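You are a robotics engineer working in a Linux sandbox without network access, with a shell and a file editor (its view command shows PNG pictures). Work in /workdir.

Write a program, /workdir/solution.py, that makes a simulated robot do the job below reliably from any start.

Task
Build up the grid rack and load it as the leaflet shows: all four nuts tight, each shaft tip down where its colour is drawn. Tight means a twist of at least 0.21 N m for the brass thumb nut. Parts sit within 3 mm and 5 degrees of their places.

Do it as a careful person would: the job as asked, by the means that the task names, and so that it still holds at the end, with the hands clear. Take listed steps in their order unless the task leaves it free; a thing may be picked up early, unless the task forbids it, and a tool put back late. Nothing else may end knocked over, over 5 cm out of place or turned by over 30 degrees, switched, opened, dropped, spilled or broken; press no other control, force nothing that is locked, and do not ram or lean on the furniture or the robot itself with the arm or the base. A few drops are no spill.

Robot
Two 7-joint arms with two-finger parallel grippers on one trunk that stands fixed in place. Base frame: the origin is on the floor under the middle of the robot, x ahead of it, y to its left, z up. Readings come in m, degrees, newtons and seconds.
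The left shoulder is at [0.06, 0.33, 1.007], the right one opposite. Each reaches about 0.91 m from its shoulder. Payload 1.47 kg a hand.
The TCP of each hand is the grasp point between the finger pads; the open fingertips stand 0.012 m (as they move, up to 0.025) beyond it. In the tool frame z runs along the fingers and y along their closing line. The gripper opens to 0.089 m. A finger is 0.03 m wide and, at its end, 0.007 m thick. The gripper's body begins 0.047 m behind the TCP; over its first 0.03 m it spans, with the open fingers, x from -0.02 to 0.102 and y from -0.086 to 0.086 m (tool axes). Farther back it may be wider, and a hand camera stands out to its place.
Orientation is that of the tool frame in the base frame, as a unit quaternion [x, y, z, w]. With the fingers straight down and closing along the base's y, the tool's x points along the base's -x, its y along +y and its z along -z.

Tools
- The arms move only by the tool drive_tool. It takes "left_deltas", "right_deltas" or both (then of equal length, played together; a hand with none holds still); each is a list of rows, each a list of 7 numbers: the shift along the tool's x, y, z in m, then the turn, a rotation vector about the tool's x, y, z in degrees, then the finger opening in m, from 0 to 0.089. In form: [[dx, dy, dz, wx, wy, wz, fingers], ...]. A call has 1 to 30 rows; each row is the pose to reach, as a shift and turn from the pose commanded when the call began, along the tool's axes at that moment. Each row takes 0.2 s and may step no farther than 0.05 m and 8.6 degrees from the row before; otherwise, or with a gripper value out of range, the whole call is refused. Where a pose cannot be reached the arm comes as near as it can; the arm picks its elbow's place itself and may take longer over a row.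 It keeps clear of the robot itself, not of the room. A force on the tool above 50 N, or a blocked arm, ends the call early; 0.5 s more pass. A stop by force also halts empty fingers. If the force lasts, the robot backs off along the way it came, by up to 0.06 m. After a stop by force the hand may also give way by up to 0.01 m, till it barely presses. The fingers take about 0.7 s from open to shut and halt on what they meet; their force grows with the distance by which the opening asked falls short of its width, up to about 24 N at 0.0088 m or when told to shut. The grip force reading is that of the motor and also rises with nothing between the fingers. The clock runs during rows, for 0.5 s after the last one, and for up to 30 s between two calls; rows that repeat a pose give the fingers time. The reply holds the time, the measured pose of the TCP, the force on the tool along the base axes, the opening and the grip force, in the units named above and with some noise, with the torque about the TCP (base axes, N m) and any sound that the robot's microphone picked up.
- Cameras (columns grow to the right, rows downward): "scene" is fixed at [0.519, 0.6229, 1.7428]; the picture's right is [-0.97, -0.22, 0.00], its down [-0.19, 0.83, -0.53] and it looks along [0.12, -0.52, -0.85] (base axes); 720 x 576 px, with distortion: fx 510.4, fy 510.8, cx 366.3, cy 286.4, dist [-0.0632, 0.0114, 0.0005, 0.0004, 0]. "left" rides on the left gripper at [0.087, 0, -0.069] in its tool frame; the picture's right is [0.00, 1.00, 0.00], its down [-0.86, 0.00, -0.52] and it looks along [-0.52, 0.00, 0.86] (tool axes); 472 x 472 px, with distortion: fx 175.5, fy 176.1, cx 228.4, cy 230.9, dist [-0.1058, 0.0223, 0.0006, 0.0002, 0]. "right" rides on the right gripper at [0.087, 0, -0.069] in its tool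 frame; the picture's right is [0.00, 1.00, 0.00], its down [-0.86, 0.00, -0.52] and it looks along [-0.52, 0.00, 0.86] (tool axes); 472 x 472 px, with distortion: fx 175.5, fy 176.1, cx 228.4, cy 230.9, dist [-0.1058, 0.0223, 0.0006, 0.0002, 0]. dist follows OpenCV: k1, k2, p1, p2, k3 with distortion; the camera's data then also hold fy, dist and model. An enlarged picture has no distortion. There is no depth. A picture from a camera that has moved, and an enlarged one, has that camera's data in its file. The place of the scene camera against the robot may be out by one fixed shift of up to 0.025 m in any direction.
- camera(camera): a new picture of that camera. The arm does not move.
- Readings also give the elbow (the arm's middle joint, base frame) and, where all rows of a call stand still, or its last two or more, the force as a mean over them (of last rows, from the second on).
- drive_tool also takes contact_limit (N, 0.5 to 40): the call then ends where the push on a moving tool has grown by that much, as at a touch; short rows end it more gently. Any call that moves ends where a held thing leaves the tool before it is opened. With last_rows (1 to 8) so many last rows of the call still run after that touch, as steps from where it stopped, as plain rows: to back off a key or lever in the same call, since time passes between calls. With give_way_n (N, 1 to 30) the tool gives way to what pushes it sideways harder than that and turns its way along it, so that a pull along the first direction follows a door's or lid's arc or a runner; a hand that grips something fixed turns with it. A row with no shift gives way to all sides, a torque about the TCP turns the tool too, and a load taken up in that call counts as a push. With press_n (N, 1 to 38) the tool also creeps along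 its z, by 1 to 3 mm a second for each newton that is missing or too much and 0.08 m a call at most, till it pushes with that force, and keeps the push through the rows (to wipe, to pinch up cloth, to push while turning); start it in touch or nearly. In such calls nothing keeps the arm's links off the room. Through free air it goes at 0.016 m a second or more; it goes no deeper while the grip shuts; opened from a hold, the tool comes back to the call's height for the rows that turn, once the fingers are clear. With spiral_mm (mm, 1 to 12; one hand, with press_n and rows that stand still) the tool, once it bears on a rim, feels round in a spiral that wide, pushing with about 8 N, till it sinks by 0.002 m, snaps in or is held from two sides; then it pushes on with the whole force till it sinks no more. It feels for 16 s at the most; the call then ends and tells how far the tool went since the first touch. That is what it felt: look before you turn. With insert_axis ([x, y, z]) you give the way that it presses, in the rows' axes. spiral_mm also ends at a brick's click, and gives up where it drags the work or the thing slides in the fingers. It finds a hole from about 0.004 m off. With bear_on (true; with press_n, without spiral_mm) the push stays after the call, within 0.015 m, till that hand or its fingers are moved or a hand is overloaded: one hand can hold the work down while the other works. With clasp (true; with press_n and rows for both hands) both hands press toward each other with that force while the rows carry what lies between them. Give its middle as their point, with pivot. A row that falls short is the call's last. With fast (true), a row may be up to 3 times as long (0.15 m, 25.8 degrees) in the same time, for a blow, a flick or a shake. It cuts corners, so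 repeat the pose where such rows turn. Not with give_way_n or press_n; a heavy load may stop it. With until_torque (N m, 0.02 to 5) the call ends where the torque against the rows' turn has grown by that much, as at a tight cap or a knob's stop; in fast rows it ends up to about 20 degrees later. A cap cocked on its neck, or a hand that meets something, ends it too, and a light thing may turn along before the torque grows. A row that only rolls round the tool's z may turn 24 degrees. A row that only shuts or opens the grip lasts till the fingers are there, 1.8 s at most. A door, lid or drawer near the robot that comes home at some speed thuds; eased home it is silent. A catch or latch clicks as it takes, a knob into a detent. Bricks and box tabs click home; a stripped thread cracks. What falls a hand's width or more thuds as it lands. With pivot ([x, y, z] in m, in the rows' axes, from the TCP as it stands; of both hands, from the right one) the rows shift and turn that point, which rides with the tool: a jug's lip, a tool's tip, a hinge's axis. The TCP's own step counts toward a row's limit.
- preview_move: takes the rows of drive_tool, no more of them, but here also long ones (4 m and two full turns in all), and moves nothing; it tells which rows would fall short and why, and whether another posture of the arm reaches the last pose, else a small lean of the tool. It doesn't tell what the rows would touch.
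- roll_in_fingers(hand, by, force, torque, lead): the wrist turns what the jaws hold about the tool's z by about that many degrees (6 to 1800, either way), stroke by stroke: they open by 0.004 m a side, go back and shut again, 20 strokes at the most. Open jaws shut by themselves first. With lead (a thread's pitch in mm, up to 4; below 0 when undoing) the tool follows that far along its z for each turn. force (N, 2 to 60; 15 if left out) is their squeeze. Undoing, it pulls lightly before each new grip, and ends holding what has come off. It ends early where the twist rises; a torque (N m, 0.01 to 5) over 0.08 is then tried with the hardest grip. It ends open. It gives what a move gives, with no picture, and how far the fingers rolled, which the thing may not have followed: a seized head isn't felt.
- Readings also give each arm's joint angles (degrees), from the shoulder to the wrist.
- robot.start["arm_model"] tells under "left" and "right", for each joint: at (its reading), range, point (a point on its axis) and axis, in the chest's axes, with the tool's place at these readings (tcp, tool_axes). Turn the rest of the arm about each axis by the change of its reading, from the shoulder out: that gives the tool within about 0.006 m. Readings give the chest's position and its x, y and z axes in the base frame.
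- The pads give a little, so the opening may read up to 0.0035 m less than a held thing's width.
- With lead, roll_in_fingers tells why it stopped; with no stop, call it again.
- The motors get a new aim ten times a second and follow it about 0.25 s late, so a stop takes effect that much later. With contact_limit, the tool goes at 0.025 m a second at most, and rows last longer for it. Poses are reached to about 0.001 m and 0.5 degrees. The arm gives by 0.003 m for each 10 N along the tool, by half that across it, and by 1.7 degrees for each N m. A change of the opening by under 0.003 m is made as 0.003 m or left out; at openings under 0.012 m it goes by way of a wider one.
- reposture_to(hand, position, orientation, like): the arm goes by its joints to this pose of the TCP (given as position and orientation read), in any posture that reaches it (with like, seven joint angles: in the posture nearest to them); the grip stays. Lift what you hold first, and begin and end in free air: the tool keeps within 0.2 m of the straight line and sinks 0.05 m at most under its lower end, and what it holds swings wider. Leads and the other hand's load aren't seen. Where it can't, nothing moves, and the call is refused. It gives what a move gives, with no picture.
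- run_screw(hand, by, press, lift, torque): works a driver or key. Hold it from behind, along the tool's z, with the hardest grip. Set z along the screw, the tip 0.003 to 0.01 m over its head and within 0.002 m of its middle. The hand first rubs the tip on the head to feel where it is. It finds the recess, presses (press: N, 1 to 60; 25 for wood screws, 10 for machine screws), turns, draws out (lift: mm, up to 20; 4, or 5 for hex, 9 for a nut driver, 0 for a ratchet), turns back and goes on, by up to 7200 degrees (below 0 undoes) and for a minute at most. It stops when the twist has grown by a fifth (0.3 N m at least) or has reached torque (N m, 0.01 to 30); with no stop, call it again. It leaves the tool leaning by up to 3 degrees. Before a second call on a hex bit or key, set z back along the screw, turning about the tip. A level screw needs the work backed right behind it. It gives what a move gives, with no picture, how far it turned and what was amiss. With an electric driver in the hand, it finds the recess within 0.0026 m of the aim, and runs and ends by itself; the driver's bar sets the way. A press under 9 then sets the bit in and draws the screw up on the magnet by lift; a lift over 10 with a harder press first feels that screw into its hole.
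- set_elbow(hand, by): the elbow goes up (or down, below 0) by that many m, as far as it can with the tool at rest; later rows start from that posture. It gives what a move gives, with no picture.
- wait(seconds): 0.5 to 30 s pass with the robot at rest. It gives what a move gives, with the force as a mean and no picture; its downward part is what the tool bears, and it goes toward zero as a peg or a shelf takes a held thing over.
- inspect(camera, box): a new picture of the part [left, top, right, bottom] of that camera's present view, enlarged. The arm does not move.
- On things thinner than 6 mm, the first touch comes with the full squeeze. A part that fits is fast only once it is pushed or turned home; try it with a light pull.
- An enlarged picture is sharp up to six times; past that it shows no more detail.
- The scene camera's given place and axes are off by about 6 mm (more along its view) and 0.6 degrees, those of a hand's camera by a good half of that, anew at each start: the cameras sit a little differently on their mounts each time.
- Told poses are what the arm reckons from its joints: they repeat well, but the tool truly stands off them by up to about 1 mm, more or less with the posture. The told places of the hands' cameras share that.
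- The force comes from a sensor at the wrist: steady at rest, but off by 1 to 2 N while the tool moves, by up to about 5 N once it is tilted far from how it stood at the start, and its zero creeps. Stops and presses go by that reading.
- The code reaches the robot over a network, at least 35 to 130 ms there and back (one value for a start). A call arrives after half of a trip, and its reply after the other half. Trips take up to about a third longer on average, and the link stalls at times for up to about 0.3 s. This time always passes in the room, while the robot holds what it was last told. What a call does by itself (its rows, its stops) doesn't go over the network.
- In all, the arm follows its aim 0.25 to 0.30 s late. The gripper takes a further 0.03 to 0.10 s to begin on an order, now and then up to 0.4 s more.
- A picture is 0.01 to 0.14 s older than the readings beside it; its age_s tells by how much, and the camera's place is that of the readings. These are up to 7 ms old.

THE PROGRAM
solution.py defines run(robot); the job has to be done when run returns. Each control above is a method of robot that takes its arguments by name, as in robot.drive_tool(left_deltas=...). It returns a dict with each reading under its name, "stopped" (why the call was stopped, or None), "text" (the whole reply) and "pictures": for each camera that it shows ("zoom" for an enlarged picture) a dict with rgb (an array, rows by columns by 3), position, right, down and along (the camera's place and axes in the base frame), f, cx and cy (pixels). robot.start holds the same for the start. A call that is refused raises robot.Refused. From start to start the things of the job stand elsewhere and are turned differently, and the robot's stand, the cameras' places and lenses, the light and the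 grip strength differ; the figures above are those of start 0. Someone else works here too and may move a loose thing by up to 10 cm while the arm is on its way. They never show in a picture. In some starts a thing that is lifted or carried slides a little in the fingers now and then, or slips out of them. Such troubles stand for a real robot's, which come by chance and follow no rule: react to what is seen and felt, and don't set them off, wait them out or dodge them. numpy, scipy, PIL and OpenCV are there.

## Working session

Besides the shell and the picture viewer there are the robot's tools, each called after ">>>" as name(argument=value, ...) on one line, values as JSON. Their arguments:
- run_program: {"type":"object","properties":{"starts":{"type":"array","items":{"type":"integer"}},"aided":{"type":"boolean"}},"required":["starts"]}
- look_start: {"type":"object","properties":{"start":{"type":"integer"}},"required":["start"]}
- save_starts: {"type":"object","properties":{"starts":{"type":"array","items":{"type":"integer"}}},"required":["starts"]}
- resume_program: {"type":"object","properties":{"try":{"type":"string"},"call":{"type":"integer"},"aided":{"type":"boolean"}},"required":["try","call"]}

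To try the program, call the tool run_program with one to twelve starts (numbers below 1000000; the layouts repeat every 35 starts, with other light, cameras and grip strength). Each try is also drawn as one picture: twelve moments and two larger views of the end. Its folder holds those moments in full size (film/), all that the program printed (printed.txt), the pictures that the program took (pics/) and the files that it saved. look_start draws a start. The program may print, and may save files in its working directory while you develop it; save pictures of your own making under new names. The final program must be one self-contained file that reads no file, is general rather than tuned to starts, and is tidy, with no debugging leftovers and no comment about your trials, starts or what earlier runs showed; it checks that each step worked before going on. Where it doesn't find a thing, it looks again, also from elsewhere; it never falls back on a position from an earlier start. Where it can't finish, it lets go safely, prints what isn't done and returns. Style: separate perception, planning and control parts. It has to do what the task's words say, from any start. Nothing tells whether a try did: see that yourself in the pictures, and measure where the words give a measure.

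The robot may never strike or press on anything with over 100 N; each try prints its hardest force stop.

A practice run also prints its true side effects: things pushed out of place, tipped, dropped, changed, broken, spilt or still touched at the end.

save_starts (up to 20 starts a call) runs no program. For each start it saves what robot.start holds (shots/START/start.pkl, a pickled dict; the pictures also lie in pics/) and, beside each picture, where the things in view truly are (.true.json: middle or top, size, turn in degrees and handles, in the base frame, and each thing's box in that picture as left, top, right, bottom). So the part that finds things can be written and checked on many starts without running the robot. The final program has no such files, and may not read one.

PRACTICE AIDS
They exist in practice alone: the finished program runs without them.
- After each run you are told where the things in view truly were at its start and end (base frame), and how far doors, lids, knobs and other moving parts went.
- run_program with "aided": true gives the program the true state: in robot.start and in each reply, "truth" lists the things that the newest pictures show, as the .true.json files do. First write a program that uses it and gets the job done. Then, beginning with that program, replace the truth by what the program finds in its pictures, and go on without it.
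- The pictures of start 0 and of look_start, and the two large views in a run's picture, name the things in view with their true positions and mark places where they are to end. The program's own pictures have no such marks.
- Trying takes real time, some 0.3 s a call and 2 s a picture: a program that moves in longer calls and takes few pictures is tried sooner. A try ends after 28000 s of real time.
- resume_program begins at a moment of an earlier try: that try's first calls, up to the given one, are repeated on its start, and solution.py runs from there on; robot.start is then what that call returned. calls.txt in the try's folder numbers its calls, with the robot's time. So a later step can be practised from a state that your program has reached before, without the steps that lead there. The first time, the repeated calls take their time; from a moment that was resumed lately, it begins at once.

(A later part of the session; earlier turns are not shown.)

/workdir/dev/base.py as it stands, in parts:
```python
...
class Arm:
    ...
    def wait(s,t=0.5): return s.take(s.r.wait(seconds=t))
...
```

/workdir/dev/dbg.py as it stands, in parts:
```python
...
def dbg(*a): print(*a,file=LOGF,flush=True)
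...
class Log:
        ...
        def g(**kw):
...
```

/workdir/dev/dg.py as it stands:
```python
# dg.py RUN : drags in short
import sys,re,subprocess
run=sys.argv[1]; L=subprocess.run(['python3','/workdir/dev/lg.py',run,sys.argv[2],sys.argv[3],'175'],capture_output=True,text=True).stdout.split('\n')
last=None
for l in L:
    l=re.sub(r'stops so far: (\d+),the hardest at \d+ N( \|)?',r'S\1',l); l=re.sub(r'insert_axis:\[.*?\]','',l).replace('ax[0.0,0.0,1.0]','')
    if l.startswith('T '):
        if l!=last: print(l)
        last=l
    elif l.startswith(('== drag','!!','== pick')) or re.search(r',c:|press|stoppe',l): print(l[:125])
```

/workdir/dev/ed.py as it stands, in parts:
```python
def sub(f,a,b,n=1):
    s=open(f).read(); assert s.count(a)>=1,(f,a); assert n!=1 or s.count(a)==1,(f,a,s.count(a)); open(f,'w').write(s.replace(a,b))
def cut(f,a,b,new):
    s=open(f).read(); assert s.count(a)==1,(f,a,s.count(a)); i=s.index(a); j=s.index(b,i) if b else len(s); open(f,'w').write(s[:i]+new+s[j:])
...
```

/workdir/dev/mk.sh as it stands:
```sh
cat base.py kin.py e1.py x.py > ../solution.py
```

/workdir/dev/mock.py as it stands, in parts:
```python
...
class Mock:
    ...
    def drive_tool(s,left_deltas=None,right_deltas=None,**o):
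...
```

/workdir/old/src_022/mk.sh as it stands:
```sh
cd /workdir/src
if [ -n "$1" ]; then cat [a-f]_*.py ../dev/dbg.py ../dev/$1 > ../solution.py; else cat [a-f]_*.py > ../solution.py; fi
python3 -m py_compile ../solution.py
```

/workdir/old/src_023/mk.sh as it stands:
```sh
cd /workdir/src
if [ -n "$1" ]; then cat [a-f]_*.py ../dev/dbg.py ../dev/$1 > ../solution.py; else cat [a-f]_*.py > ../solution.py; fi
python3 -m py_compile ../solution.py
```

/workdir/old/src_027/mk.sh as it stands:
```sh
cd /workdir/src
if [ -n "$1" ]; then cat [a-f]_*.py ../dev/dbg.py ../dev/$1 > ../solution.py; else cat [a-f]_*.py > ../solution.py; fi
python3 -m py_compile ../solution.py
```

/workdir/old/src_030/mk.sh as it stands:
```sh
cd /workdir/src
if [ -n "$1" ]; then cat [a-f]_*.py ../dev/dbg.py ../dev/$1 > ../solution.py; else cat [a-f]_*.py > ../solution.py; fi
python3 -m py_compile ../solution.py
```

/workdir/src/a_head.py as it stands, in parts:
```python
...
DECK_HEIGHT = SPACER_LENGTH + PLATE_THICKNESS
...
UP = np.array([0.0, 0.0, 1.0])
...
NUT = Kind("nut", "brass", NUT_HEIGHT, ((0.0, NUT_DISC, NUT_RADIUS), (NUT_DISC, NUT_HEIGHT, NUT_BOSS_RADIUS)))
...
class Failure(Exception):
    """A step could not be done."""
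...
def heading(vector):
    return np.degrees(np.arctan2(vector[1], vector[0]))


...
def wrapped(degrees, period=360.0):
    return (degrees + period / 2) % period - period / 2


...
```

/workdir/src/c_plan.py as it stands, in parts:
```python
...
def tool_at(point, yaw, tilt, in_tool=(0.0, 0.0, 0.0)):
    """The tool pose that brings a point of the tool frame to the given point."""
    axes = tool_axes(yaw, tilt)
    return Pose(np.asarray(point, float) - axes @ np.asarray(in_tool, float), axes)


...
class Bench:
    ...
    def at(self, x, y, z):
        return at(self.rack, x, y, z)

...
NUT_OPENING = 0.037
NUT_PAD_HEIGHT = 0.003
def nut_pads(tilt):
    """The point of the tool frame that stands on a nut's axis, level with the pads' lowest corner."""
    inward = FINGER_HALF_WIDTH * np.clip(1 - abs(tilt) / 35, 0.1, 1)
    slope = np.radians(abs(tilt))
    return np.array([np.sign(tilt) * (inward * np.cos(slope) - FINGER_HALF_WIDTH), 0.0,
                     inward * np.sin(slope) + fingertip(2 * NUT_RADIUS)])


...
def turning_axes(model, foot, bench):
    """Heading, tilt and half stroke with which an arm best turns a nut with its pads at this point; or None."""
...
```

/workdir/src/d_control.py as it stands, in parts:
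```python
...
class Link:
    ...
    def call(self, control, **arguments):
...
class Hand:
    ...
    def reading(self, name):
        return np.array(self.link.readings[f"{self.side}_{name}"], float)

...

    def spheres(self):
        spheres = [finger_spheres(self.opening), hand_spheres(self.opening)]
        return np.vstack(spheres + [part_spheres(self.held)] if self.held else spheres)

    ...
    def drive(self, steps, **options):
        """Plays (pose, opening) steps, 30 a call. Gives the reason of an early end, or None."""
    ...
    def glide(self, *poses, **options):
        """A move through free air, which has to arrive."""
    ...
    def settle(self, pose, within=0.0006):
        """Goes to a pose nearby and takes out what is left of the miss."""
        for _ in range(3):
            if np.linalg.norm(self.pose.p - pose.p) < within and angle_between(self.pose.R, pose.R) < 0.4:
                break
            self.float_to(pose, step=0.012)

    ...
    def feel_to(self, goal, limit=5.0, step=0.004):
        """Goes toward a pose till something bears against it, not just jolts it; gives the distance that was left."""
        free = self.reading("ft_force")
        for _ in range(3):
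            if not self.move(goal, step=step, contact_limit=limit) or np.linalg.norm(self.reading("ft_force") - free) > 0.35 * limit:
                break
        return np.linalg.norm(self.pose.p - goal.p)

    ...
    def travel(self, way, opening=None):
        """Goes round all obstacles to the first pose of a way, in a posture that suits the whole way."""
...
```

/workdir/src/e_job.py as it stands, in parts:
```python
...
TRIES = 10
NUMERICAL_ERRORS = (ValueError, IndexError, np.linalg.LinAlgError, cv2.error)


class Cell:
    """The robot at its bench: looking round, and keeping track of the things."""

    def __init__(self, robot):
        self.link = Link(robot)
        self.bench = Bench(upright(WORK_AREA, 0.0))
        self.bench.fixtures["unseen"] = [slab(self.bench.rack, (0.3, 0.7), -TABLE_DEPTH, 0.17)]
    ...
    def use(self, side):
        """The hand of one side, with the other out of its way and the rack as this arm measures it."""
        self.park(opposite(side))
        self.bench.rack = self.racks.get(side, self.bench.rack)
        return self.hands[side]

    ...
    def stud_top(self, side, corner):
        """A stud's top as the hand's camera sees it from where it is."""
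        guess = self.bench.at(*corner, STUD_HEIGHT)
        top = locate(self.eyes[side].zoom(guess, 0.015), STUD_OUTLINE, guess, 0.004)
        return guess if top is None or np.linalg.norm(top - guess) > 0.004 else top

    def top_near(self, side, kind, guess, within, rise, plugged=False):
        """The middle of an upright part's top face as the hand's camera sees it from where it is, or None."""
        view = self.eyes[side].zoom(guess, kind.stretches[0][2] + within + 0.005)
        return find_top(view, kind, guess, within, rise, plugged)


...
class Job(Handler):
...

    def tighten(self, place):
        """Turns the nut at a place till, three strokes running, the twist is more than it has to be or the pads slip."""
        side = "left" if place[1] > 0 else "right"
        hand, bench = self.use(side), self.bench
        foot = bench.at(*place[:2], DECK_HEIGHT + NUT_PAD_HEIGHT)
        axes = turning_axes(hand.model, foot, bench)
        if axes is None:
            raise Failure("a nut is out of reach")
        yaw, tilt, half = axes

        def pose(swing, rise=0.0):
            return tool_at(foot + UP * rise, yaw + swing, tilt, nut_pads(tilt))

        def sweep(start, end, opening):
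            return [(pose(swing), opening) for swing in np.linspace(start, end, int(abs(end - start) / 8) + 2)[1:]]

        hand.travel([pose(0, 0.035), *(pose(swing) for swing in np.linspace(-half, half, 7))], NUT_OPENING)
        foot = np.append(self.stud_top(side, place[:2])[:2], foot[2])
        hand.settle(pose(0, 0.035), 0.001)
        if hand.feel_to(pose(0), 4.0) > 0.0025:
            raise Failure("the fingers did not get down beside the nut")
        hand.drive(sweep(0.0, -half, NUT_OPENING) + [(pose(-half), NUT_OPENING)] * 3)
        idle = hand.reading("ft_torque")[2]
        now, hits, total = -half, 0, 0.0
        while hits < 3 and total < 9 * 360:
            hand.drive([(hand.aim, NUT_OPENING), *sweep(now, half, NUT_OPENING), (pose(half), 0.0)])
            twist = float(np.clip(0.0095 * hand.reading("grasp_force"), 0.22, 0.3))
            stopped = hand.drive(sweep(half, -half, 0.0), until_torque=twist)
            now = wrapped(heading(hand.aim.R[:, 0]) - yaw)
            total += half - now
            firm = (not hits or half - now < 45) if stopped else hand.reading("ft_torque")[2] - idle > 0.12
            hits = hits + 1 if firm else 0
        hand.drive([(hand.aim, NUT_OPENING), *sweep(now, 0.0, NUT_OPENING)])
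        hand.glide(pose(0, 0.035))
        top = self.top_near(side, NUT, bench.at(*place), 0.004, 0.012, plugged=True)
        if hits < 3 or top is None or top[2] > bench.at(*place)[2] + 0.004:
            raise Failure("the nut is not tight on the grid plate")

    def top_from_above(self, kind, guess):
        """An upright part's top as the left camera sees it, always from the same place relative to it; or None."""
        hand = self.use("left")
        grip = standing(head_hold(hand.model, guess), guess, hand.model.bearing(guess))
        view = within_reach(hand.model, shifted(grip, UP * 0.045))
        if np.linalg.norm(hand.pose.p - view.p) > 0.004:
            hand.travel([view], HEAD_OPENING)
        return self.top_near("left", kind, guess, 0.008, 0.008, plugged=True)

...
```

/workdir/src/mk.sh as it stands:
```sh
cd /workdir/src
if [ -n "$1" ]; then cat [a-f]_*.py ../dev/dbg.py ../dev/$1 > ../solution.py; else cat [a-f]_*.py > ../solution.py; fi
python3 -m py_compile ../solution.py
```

```bash
cd /workdir; for r in 010 012 015 016; do echo == $r; grep -A3 "roll_in" runs/${r}_start2/log.txt | cut -c1-420 | head -24; done
```

```text
== 010
== 012
== 015
#24 t176 roll_in_fingers {'hand': 'left', 'by': 1800, 'force': 24, 'torque': 0.21, 'lead': 1.25} p[0.6467, 0.1989, 0.9246] q[11, 27, 2, 88, 0, 65, -5] F[-0.2, -0.2, -0.2] T[0.03, -0.03, 0.0] w0.0144 g0.1 stops so far: 3, the hardest at 59 N | fingers rolled: 1.0 | strokes: 2 | stopped: the twist at the wrist rose to the torque asked for
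#25 camera {'camera': 'left'}
>> rolled [0.58, 0.055, 0.747] -98.0 0 [0.74, 0.755]
#26 t189 roll_in_fingers {'hand': 'left', 'by': 1800, 'force': 24, 'torque': 0.21, 'lead': 1.25} p[0.6465, 0.1985, 0.9244] q[7, 27, 7, 88, -3, 65, -35] F[-0.3, 0.0, 0.0] T[0.01, -0.05, 0.01] w0.0144 g0.0 stops so far: 3, the hardest at 59 N | fingers rolled: 28.0 | strokes: 2 | stopped: the twist at the wrist rose to the torque asked for
#27 camera {'camera': 'left'}
>> rolled [0.58, 0.055, 0.747] -98.0 0 [0.74, 0.755]
#28 t216 roll_in_fingers {'hand': 'left', 'by': 1800, 'force': 24, 'torque': 0.21, 'lead': 1.25} p[0.6463, 0.1992, 0.9237] q[14, 27, -2, 88, 1, 65, 23] F[-0.5, -1.0, 0.1] T[0.15, -0.06, 0.0] w0.0144 g0.1 stops so far: 3, the hardest at 59 N | fingers rolled: 173.0 | strokes: 4 | stopped: the twist at the wrist rose to the torque asked for
#29 camera {'camera': 'left'}
>> rolled [0.58, 0.055, 0.747] -98.0 0 [0.74, 0.755]
#30 t244 roll_in_fingers {'hand': 'left', 'by': 1800, 'force': 24, 'torque': 0.3, 'lead': 1.25} p[0.6462, 0.1991, 0.9232] q[4, 28, 11, 87, -5, 66, -49] F[-0.2, -0.2, 0.0] T[0.03, -0.03, 0.0] w0.0144 g0.1 stops so far: 3, the hardest at 59 N | fingers rolled: 244.0 | strokes: 4 | stopped: it turns too hard, or the strokes slip, at about 0.25 N m
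#31 camera {'camera': 'left'}
>> rolled [0.58, 0.055, 0.747] -98.0 0 [0.74, 0.755]
== 016
#24 t231 roll_in_fingers {'hand': 'left', 'by': 1800, 'force': 24, 'torque': 0.1, 'lead': 1.25} p[0.6458, 0.1991, 0.9199] q[-11, 30, 30, 88, -16, 65, -157] F[-0.1, -0.6, -0.4] T[0.09, -0.01, 0.01] w0.0412 g0.1 fingers rolled: 1080.0 | strokes: 7
#25 camera {'camera': 'left'}
>> rolled [0.646, 0.199, 0.901] -115.0 0 [0.894, 0.909]
#26 t294 roll_in_fingers {'hand': 'left', 'by': 1800, 'force': 24, 'torque': 0.1, 'lead': 1.25} p[0.6458, 0.1994, 0.9166] q[-12, 30, 31, 90, -16, 64, -157] F[0.2, 0.0, -0.2] T[0.0, 0.02, 0.0] w0.0412 g0.1 fingers rolled: 900.0 | strokes: 6
#27 camera {'camera': 'left'}
>> rolled [0.646, 0.199, 0.898] 64.0 0 [0.891, 0.906]
#28 t328 roll_in_fingers {'hand': 'left', 'by': 1800, 'force': 24, 'torque': 0.21, 'lead': 1.25} p[0.6458, 0.1992, 0.9158] q[7, 27, 7, 90, -3, 62, -13] F[-0.1, 0.2, -0.2] T[-0.02, -0.01, 0.0] w0.0412 g0.1 fingers rolled: 182.0 | strokes: 4 | stopped: the twist at the wrist rose to the torque asked for
#29 camera {'camera': 'left'}
>> rolled [0.646, 0.199, 0.897] -131.0 0 [0.89, 0.905]
#30 t355 roll_in_fingers {'hand': 'left', 'by': 1800, 'force': 24, 'torque': 0.3, 'lead': 1.25} p[0.6456, 0.1993, 0.9156] q[6, 27, 8, 90, -4, 62, -19] F[-0.5, -0.3, -0.1] T[0.04, -0.07, 0.01] w0.0412 g0.1 fingers rolled: 172.0 | strokes: 4 | stopped: the twist at the wrist rose to the torque asked for
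#31 camera {'camera': 'left'}
>> rolled [0.646, 0.199, 0.897] -136.0 0 [0.89, 0.905]
#32 t398 roll_in_fingers {'hand': 'left', 'by': 1800, 'force': 24, 'torque': 0.5, 'lead': 1.25} p[0.6458, 0.1985, 0.9155] q[-2, 28, 18, 90, -9, 62, -80] F[-0.2, -0.2, -0.2] T[0.03, -0.03, 0.0] w0.0412 g0.0 fingers rolled: 384.0 | strokes: 5 | stopped: it turns too hard, or the strokes slip, at about 0.47 N m
#33 camera {'camera': 'left'}
>> rolled [0.646, 0.199, 0.897] -169.0 0 [0.89, 0.905]
```

```bash
cd /workdir; cat > dev/x10.py <<'EOF'
def run(robot):
    R=Log(robot); side=R.sd='right'
    def go(rows,**k): return R.drive_tool(**{side+'_deltas':rows},**k)
    def yaw():
        r=R.camera(camera=side); p=np.array(LAST[0][side+'_position'])
        t=min([t for t in r['truth'] if 'nut' in t['name']],key=lambda t:np.linalg.norm(np.array(t['centre'])-p)); return t['yaw']
    LAST=[None]
    def turn(d,w,per=8,**k):
        n=int(abs(d)/per)+1; LAST[0]=r=go([[0,0,0,0,0,d*(i+1)/n,w] for i in range(n)],**k); return r
    def hd(r): return heading(Rotation.from_quat(r[side+'_orientation']).as_matrix()[:,0])
    def rep(tag):
        r=LAST[0]; y=yaw(); s='%s h%.0f T%.2f y%.0f %s'%(tag,hd(r),r[side+'_ft_torque'][2],y,(r['stopped'] or '')[-26:] if 'roll' in tag else 'S' if r['stopped'] else ''); dbg('>>',s); print(s); return y
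    LAST[0]=R.wait(seconds=.5); h0=hd(LAST[0])
    turn(62,0.0); rep('pre')
    for th in (.06,.1,.14,.18,.22,.26):
        turn(0,.036); turn(-((h0-20-hd(LAST[0])+180)%360-180),.036); turn(0,0.0)
        turn(29,0.0,per=1,until_torque=th); y=rep('slow%.2f'%th)
    turn(-((120-y)),0.0); rep('back')
    turn(0,.036); turn(-((h0-60-hd(LAST[0])+180)%360-180),.036)
    for th in (.1,.15,.21,.25,.3,.35,.4,.5,.7):
        LAST[0]=R.roll_in_fingers(hand=side,by=180,force=24,torque=th); rep('roll%.2f'%th)
    turn(0,0.0); rep('shut')
    for k in range(6): turn(-1.5,0.0); rep('b%d'%k)
EOF
sh src/mk.sh x10.py
```

```text
(no output)
```

>>> resume_program(try="032_start155", call=535, aided=true)

```text
start 155: the program ran to its end; ended at 1421 s after 69 calls; force stops 0; side effects: grid nut is still touched; picture: runs/035_start155/film.png
truly, at the start (base frame, m): grid plate middle [0.73, 0.46, 0.763], turned -90.0 degrees; tall spacer middle [0.582, 0.537, 0.799], turned -90.0 degrees; tall spacer middle [0.582, 0.472, 0.799], turned -90.0 degrees; tall spacer middle [0.582, 0.407, 0.799], turned -90.0 degrees; tall spacer middle [0.582, 0.342, 0.799], turned -90.0 degrees; red banded shaft middle [0.66, -0.09, 0.78], turned 0.0 degrees; blue banded shaft middle [0.66, -0.148, 0.78], turned 0.0 degrees; blue banded shaft middle [0.66, -0.206, 0.78], turned 0.0 degrees; red banded shaft middle [0.66, -0.264, 0.78], turned 0.0 degrees; blue banded shaft middle [0.66, -0.322, 0.78], turned 0.0 degrees; red banded shaft middle [0.66, -0.38, 0.78], turned 0.0 degrees; brass thumb nut middle [0.522, 0.314, 0.747], turned 45.0 degrees; brass thumb nut middle [0.576, 0.089, 0.747], turned 106.0 degrees; brass thumb nut middle [0.579, 0.19, 0.747],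 turned -140.0 degrees; brass thumb nut middle [0.542, -0.031, 0.747], turned -140.0 degrees
truly, at the end (base frame, m): grid plate middle [0.721, 0.129, 0.888], turned -90.0 degrees; tall spacer middle [0.646, 0.25, 0.834], turned -83.0 degrees; tall spacer middle [0.646, 0.011, 0.834], turned -129.0 degrees; tall spacer middle [0.794, 0.25, 0.834], turned -107.0 degrees; tall spacer middle [0.794, 0.011, 0.834], turned -113.0 degrees; red banded shaft middle [0.66, -0.09, 0.78], turned 0.0 degrees; blue banded shaft middle [0.66, -0.148, 0.78], turned 0.0 degrees; blue banded shaft middle [0.66, -0.206, 0.78], turned 0.0 degrees; red banded shaft middle [0.66, -0.264, 0.78], turned 0.0 degrees; blue banded shaft middle [0.66, -0.322, 0.78], turned 0.0 degrees; red banded shaft middle [0.66, -0.38, 0.78], turned 0.0 degrees; brass thumb nut middle [0.794, 0.249, 0.897], turned 3.0 degrees; brass thumb nut middle [0.646, 0.011, 0.897], turned 81.0 degrees; brass thumb nut middle [0.579, 0.19, 0.747], turned -140.0 degrees; brass thumb nut middle [0.794, 0.011, 0.897], turned -172.0 degrees; leaflet middle [0.993, 0.065, 0.873], turned -77.0 degrees
pre h33 T0.04 y120 
slow0.06 h66 T0.00 y111 S
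slow0.10 h70 T0.00 y105 S
slow0.14 h68 T0.01 y97 S
slow0.18 h74 T-0.05 y97 S
slow0.22 h61 T0.05 y94 S
slow0.26 h54 T-0.05 y89 S
back h86 T0.05 y118 
roll0.10 h18 T0.05 y97 se to the torque asked for
roll0.15 h16 T0.04 y94 se to the torque asked for
roll0.21 h11 T0.05 y89 se to the torque asked for
roll0.25 h7 T0.05 y86 se to the torque asked for
roll0.30 h7 T0.04 y84 
roll0.35 h8 T0.04 y83 
roll0.40 h8 T0.03 y82 
roll0.50 h8 T0.04 y81 
roll0.70 h8 T0.03 y80 
shut h8 T0.02 y80 
b0 h10 T-0.17 y80 
b1 h11 T-0.17 y80 
b2 h13 T-0.14 y81 
b3 h14 T-0.14 y81 
b4 h16 T-0.13 y81 
b5 h17 T-0.11 y81
```

```bash
cd /workdir; python - <<'EOF'
import re
L=open('runs/034_start155/log.txt').read().split('\n')
T=[];out=[]
for l in L:
    m=re.search(r"T\[(.*?)\] w(\S+) g(\S+)",l)
    if m and l[0]=='#': T.append((eval(m[1])[2],m[2]))
    if l.startswith('>>'):
        p=l.split(); out.append('%s y%s %.2f %.2f w%s'%(p[1],p[4][4:-3],T[-2][0],T[-1][0],T[-1][1][3:]))
print(' | '.join(out))
EOF
grep roll_in runs/035_start155/log.txt | cut -c1-400
```

```text
start y-178 0.04 0.04 w28 | stroke y96 -0.08 -0.01 w28 | open y96 0.04 0.04 w36 | shut y96 0.06 0.05 w28 | stroke y94 -0.07 0.07 w275 | open y94 0.05 0.05 w365 | shut y94 0.04 0.06 w28 | stroke y91 -0.12 0.01 w275 | open y91 0.05 0.05 w365 | shut y91 0.09 0.08 w275 | f0 y91 0.21 0.13 w275 | f1 y90 0.24 0.10 w28 | f2 y90 0.23 0.12 w28 | f3 y90 0.22 0.11 w28 | f4 y90 0.26 0.13 w28 | f5 y89 0.15 0.08 w28 | f6 y89 0.24 0.10 w28 | f7 y89 0.18 0.10 w28 | f8 y89 0.16 0.06 w275 | f9 y89 0.13 0.08 w275 | f10 y89 0.19 0.07 w275 | f11 y89 0.24 0.11 w275 | f12 y88 0.24 0.18 w275 | f13 y86 0.29 0.12 w275 | b0 y86 -0.04 0.03 w275 | b1 y86 -0.10 -0.02 w275 | b2 y87 -0.11 -0.01 w275 | b3 y87 -0.11 0.01 w275 | b4 y87 -0.15 -0.01 w275 | b5 y88 -0.11 0.00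 w275 | b6 y88 -0.16 0.00 w272 | b7 y89 -0.12 -0.03 w272 | b8 y90 -0.13 -0.01 w272 | b9 y93 -0.12 0.00 w272 | b10 y96 -0.06 0.00 w272 | b11 y99 -0.08 0.01 w272 | b12 y102 -0.01 0.06 w272 | b13 y105 -0.04 0.02 w272 | g0 y104 0.12 0.07 w272 | g1 y102 0.13 0.08 w272 | g2 y101 0.14 0.11 w272 | g3 y100 0.17 0.11 w272 | g4 y98 0.19 0.09 w272 | g5 y97 0.24 0.11 w272 | g6 y96 0.20 0.12 w275 | g7 y94 0.25 0.13 w275 | g8 y93 0.20 0.13 w275 | g9 y92 0.21 0.16 w275 | g10 y91 0.21 0.11 w275 | g11 y90 0.25 0.17 w275 | g12 y89 0.30 0.12 w275 | g13 y88 0.31 0.15 w275 | g14 y87 0.32 0.13 w275 | g15 y86 0.32 0.11 w275
#38 t1282 roll_in_fingers {'hand': 'right', 'by': 180, 'force': 24, 'torque': 0.1} p[0.6453, 0.0104, 0.9176] q[28, 47, 5, 57, -4, 76, 14] F[0.7, 0.0, -0.6] T[0.01, 0.09, 0.05] w0.042 g0.1 fingers rolled: 11.0 | strokes: 2 | stopped: the twist at the wrist rose to the torque asked for
#40 t1294 roll_in_fingers {'hand': 'right', 'by': 180, 'force': 24, 'torque': 0.15} p[0.6453, 0.0104, 0.9176] q[28, 47, 5, 57, -3, 76, 15] F[0.2, 0.0, -0.4] T[0.0, 0.04, 0.04] w0.0415 g0.1 fingers rolled: 1.0 | strokes: 2 | stopped: the twist at the wrist rose to the torque asked for
#42 t1306 roll_in_fingers {'hand': 'right', 'by': 180, 'force': 24, 'torque': 0.21} p[0.6452, 0.0104, 0.9175] q[28, 47, 4, 57, -3, 76, 20] F[0.8, 0.1, -0.2] T[0.0, 0.11, 0.05] w0.0415 g0.2 fingers rolled: 1.0 | strokes: 2 | stopped: the twist at the wrist rose to the torque asked for
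#44 t1318 roll_in_fingers {'hand': 'right', 'by': 180, 'force': 24, 'torque': 0.25} p[0.6452, 0.0105, 0.9174] q[28, 47, 3, 57, -2, 76, 24] F[0.5, 0.1, -0.4] T[0.0, 0.08, 0.05] w0.042 g0.1 fingers rolled: 1.0 | strokes: 2 | stopped: the twist at the wrist rose to the torque asked for
#46 t1338 roll_in_fingers {'hand': 'right', 'by': 180, 'force': 24, 'torque': 0.3} p[0.647, 0.0107, 0.916] q[28, 47, 4, 56, -3, 76, 24] F[0.5, 0.2, -0.3] T[-0.02, 0.08, 0.04] w0.0415 g0.1 fingers rolled: 180.0 | strokes: 3
#48 t1357 roll_in_fingers {'hand': 'right', 'by': 180, 'force': 24, 'torque': 0.35} p[0.6466, 0.0107, 0.916] q[28, 47, 4, 56, -3, 77, 23] F[0.4, -0.2, -0.2] T[0.04, 0.07, 0.04] w0.0415 g0.1 fingers rolled: 180.0 | strokes: 3
#50 t1377 roll_in_fingers {'hand': 'right', 'by': 180, 'force': 24, 'torque': 0.4} p[0.6462, 0.0105, 0.9162] q[28, 48, 4, 56, -3, 77, 23] F[0.5, -0.3, -0.3] T[0.05, 0.07, 0.03] w0.0415 g0.0 fingers rolled: 180.0 | strokes: 3
#52 t1396 roll_in_fingers {'hand': 'right', 'by': 180, 'force': 24, 'torque': 0.5} p[0.647, 0.011, 0.9158] q[28, 48, 4, 55, -3, 77, 23] F[0.4, 0.0, -0.4] T[0.01, 0.07, 0.04] w0.0415 g0.0 fingers rolled: 180.0 | strokes: 3
#54 t1414 roll_in_fingers {'hand': 'right', 'by': 180, 'force': 24, 'torque': 0.7} p[0.6472, 0.0107, 0.9153] q[28, 49, 5, 54, -3, 78, 23] F[0.7, -0.1, -0.3] T[0.03, 0.12, 0.03] w0.0415 g0.1 fingers rolled: 180.0 | strokes: 3
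```

```bash
cd /workdir; mkdir -p old/src_032; cp src/*.py old/src_032/; cat dev/ed.py; python - <<'EOF'
exec(open('/workdir/dev/ed.py').read())
cut(J,'    def tighten(self, place):','    def top_from_above','''    def tighten(self, place):
        """Runs the nut at a place down in long strokes, then pulls it up in small steps and reads the twist after each."""
        side = "left" if place[1] > 0 else "right"
        hand, bench = self.use(side), self.bench
        foot = bench.at(*place[:2], DECK_HEIGHT + NUT_PAD_HEIGHT)
        axes = turning_axes(hand.model, foot, bench)
        if axes is None:
            raise Failure("a nut is out of reach")
        yaw, tilt, half = axes

        def pose(swing, rise=0.0):
            return tool_at(foot + UP * rise, yaw + swing, tilt, nut_pads(tilt))

        def sweep(end, opening):
            start = wrapped(heading(hand.aim.R[:, 0]) - yaw)
            return [(pose(swing), opening) for swing in np.linspace(start, end, int(abs(end - start) / 8) + 2)[1:]]

        hand.travel([pose(0, 0.035), *(pose(swing) for swing in np.linspace(-half, half, 7))], NUT_OPENING)
        foot = np.append(self.stud_top(side, place[:2])[:2], foot[2])
        hand.settle(pose(0, 0.035), 0.001)
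        idle = hand.idle_twist(foot)
        if hand.feel_to(pose(0), 4.0) > 0.0025:
            raise Failure("the fingers did not get down beside the nut")
        seated, twists = False, []
        for _ in range(int(5 * 360 / half)):
            hand.drive([(hand.aim, NUT_OPENING), *sweep(half, NUT_OPENING), (pose(half), 0.0)])
            if not seated:
                seated = hand.drive(sweep(-half, 0.0), until_torque=TIGHT) or hand.twist(foot) - idle > SEATED
                continue
            for swing in np.arange(half - 4, -half, -4):
                hand.drive([(pose(swing), 0.0)])
                twists.append(hand.twist(foot) - idle)
                if pulled_up(twists):
                    break
            if pulled_up(twists) or len(twists) > 100:
                break
            if max(twists[-10:]) < SEATED:
                seated, twists = False, []
        hand.drive([(hand.aim, NUT_OPENING), *sweep(0.0, NUT_OPENING)])
        hand.glide(pose(0, 0.035))
        top = self.top_near(side, NUT, bench.at(*place), 0.004, 0.012, plugged=True)
        if not pulled_up(twists) or top is None or top[2] > bench.at(*place)[2] + 0.007:
            raise Failure("the nut is not tight on the grid plate")

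''')
sub(J,'''NUMERICAL_ERRORS = (ValueError, IndexError, np.linalg.LinAlgError, cv2.error)
''','''NUMERICAL_ERRORS = (ValueError, IndexError, np.linalg.LinAlgError, cv2.error)
# Twists in N m: a nut that has met the plate, what the leaflet asks for, and that with a good margin.
SEATED, TIGHT, FIRM = 0.13, 0.21, 0.34


def pulled_up(twists):
    """Whether two readings show a nut firm, or tight once the pads have had a long way to slip on it."""
    return sum(twist > (FIRM if len(twists) < 45 else TIGHT + 0.02) for twist in twists) >= 2
''',1)
sub(D,'''    def spheres(self):
        spheres = [finger''','''    def twist(self, point):
        """The torque on the tool about the upright line through a point."""
        return (self.reading("ft_torque") + np.cross(self.pose.p - point, self.reading("ft_force")))[2]

    def idle_twist(self, point):
        """What the twist reads while the tool touches nothing."""
        readings = []
        for _ in range(4):
            self.link.call("wait", seconds=0.5)
            readings.append(self.twist(point))
        return np.mean(readings)

    def spheres(self):
        spheres = [finger''',1)
EOF
cat >> dev/y.py <<'EOF'
_pu=pulled_up
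def pulled_up(t):
    r=_pu(t)
    if r: dbg('TW',len(t),[round(x*100) for x in t])
    return r
EOF
sh src/mk.sh y.py; python dev/dg.py 032_start193 45 700 | cut -c1-230 | head -90
```

```text
def sub(f,a,b,n=1):
    s=open(f).read(); assert s.count(a)>=1,(f,a); assert n!=1 or s.count(a)==1,(f,a,s.count(a)); open(f,'w').write(s.replace(a,b))
def cut(f,a,b,new):
    s=open(f).read(); assert s.count(a)==1,(f,a,s.count(a)); i=s.index(a); j=s.index(b,i) if b else len(s); open(f,'w').write(s[:i]+new+s[j:])
H,B,C,D,J=['/workdir/src/%s.py'%x for x in('a_head','b_see','c_plan','d_control','e_job')]
== drag [nut[829.1,129.0,746.8] ]
T thumb nut [0.83,0.13,0.748] yaw -48.0 tilt 3 [0.739,0.757]
55  l:15,c:3.0 p793.0,138.0,789.6 F0.8,-0.2,-0.2 w85
56  l:8,c:8.0 p796.7,123.2,789.6 F0.3,0.5,-0.4 w85
58  l:14,c:12.0 p796.9,123.4,829.7 F0.8,0.3,-0.4 w85
T thumb nut [0.831,0.119,0.748] yaw -48.0 tilt 3 [0.739,0.756]
== drag [nut[831.6,119.0,746.8] ]
82  l:15,c:3.0 p833.5,94.0,780.2 F1.3,-0.1,0.8 w12
83  l:8,c:8.0 p834.0,109.3,780.4 F0.7,-0.1,1.3 w12
85  l:14,c:12.0 p834.1,109.5,819.7 F0.5,0.0,0.2 w12
T thumb nut [0.828,0.133,0.748] yaw -36.0 tilt 4 [0.739,0.757]
== drag [nut[828.5,133.0,746.8] ]
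108  l:14,c:3.0 p831.6,163.3,777.7 F0.4,0.3,-0.4 w12
109  l:8,c:8.0 p835.3,148.9,778.0 F0.3,0.2,0.1 w12
111  l:14,c:12.0 p835.4,148.8,817.8 F0.7,0.2,-0.4 w12
T thumb nut [0.831,0.123,0.748] yaw -40.0 tilt 3 [0.739,0.756]
== drag [nut[831.8,122.2,746.8] ]
135  l:14,c:3.0 p833.8,100.1,781.5 F0.3,-0.2,0.7 w12
136  l:8,c:8.0 p833.1,111.4,781.5 F0.6,-0.6,0.8 w12 stopped in row 8 (left hand): CONTACT
137  l:2,c:8.0 p833.2,111.3,781.4 F-0.9,-0.8,0.9 w12 stopped in row 2 (left hand): CONTACT
138  l:2,c:8.0 p833.4,111.1,781.4 F-0.4,-3.5,1.0 w12
140  l:14,c:12.0 p833.6,111.1,821.5 F0.1,0.0,0.2 w12
T thumb nut [0.828,0.133,0.748] yaw -32.0 tilt 4 [0.739,0.757]
== drag [nut[828.4,132.8,746.8] ]
162  l:15,c:3.0 p844.4,151.8,788.2 F0.1,0.1,0.1 w45
163  l:8,c:8.0 p840.7,137.5,788.3 F1.2,-0.2,0.5 w45
165  l:14,c:12.0 p841.1,137.1,827.8 F0.3,0.0,-0.4 w45
T thumb nut [0.828,0.12,0.748] yaw -34.0 tilt 4 [0.739,0.757]
== drag [nut[828.3,119.9,746.8] ]
257  l:14,c:3.0 p832.7,95.4,781.7 F1.8,-0.2,2.3 w12
258  l:8,c:8.0 p832.4,105.0,781.9 F1.7,-1.3,3.1 w12 stopped in row 8 (left hand): CONTACT
259  l:3,c:8.0 p832.5,105.1,781.9 F2.7,-1.7,1.9 w12 stopped in row 3 (left hand): CONTACT
260  l:3,c:8.0 p832.5,105.1,781.9 F2.4,-0.9,1.7 w12 stopped in row 3 (left hand): CONTACT
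262  l:14,c:12.0 p832.2,104.9,822.3 F0.4,-0.2,0.6 w12
T thumb nut [0.828,0.125,0.748] yaw -34.0 tilt 4 [0.739,0.757]
== drag [nut[828.3,124.8,746.8] ]
356  l:18,c:3.0 p800.6,152.3,791.6 F1.1,-0.5,0.6 w85 stopped in row 11 (left hand): CONTACT
357  l:11,c:3.0 p800.4,152.8,791.8 F1.9,-0.4,0.9 w85 stopped in row 3 (left hand): CONTACT
358  l:10,press_n:5.0,,c:10.0 p802.1,156.2,787.4 F4.1,0.3,-0.3 w85 stopped in row 8 (left hand): CONTACT
359  l:14,c:12.0 p801.1,156.8,787.7 F12.0,-3.5,-1.5 w86 stopped in row 4 (left hand): CONTACT
364  l:28,c:12.0 p780.9,171.3,798.8 F82.1,-26.8,-12.4 w89 S4 stopp
!! seek the left hand did not get where it was sent (stopped in row 2 (left hand): the force on the tool changed by as much a
T thumb nut [0.829,0.127,0.748] yaw -25.0 tilt 3 [0.739,0.757]
== drag [nut[829.1,126.7,746.8] ]
456  l:30,c:12.0 p841.0,113.7,891.8 F0.2,-0.1,0.6 w45 S6
457  l:13,c:12.0 p840.2,113.0,834.6 F1.4,-2.6,0.4 w45 S6 stopp
!! drag the left hand did not get where it was sent (stopped in row 9 (left hand): the force on the tool changed by as much a
== drag [nut[829.1,126.7,746.8] ]
461  l:30,c:12.0 p754.5,146.3,909.1 F0.2,-0.1,0.4 w88 S8
462  l:6,c:12.0 p754.5,146.3,882.9 F0.1,-0.2,0.2 w88 S8
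467  l:15,c:3.0 p837.2,157.9,777.7 F0.3,-0.1,-0.4 w12 S8
468  l:8,c:8.0 p837.6,143.4,778.1 F0.4,0.3,0.1 w12 S8
470  l:14,c:12.0 p837.8,143.6,817.3 F0.3,0.2,0.1 w12 S8
T thumb nut [0.829,0.116,0.748] yaw -28.0 tilt 3 [0.739,0.757]
== drag [nut[829.2,115.6,746.8] ]
562  l:15,c:3.0 p843.6,77.9,784.3 F0.8,-0.1,0.4 w44 S8
563  l:11,c:8.0 p843.8,95.6,784.8 F5.5,-4.8,0.2 w44 S8
565  l:14,c:12.0 p843.6,95.8,823.8 F0.4,-0.2,0.5 w45 S8
T thumb nut [0.828,0.128,0.748] yaw -28.0 tilt 4 [0.739,0.757]
== drag [nut[828.5,127.8,746.8] ]
655  l:30,c:12.0 p831.5,62.5,862.3 F0.3,-0.1,0.1 w85 S8
656  l:11,c:12.0 p832.6,61.3,802.2 F0.3,-0.4,0.5 w85 S8
659  l:14,c:3.0 p833.4,60.5,771.6 F0.6,-0.1,0.3 w85 S8 stopp
660  l:1,c:3.0 p833.5,60.6,771.5 F0.8,-0.1,0.6 w85 S8
661  l:11,c:8.0 p833.2,62.4,771.6 F1.1,0.6,0.4 w85 S8 stopp
662  l:10,c:8.0 p832.9,63.6,771.6 F1.1,0.6,0.4 w85 S8 stopp
663  l:9,c:8.0 p833.0,63.9,771.6 F1.6,0.3,0.5 w85 S8 stopp
665  l:14,c:12.0 p833.6,63.8,810.9 F0.3,-0.3,0.2 w85 S8
```

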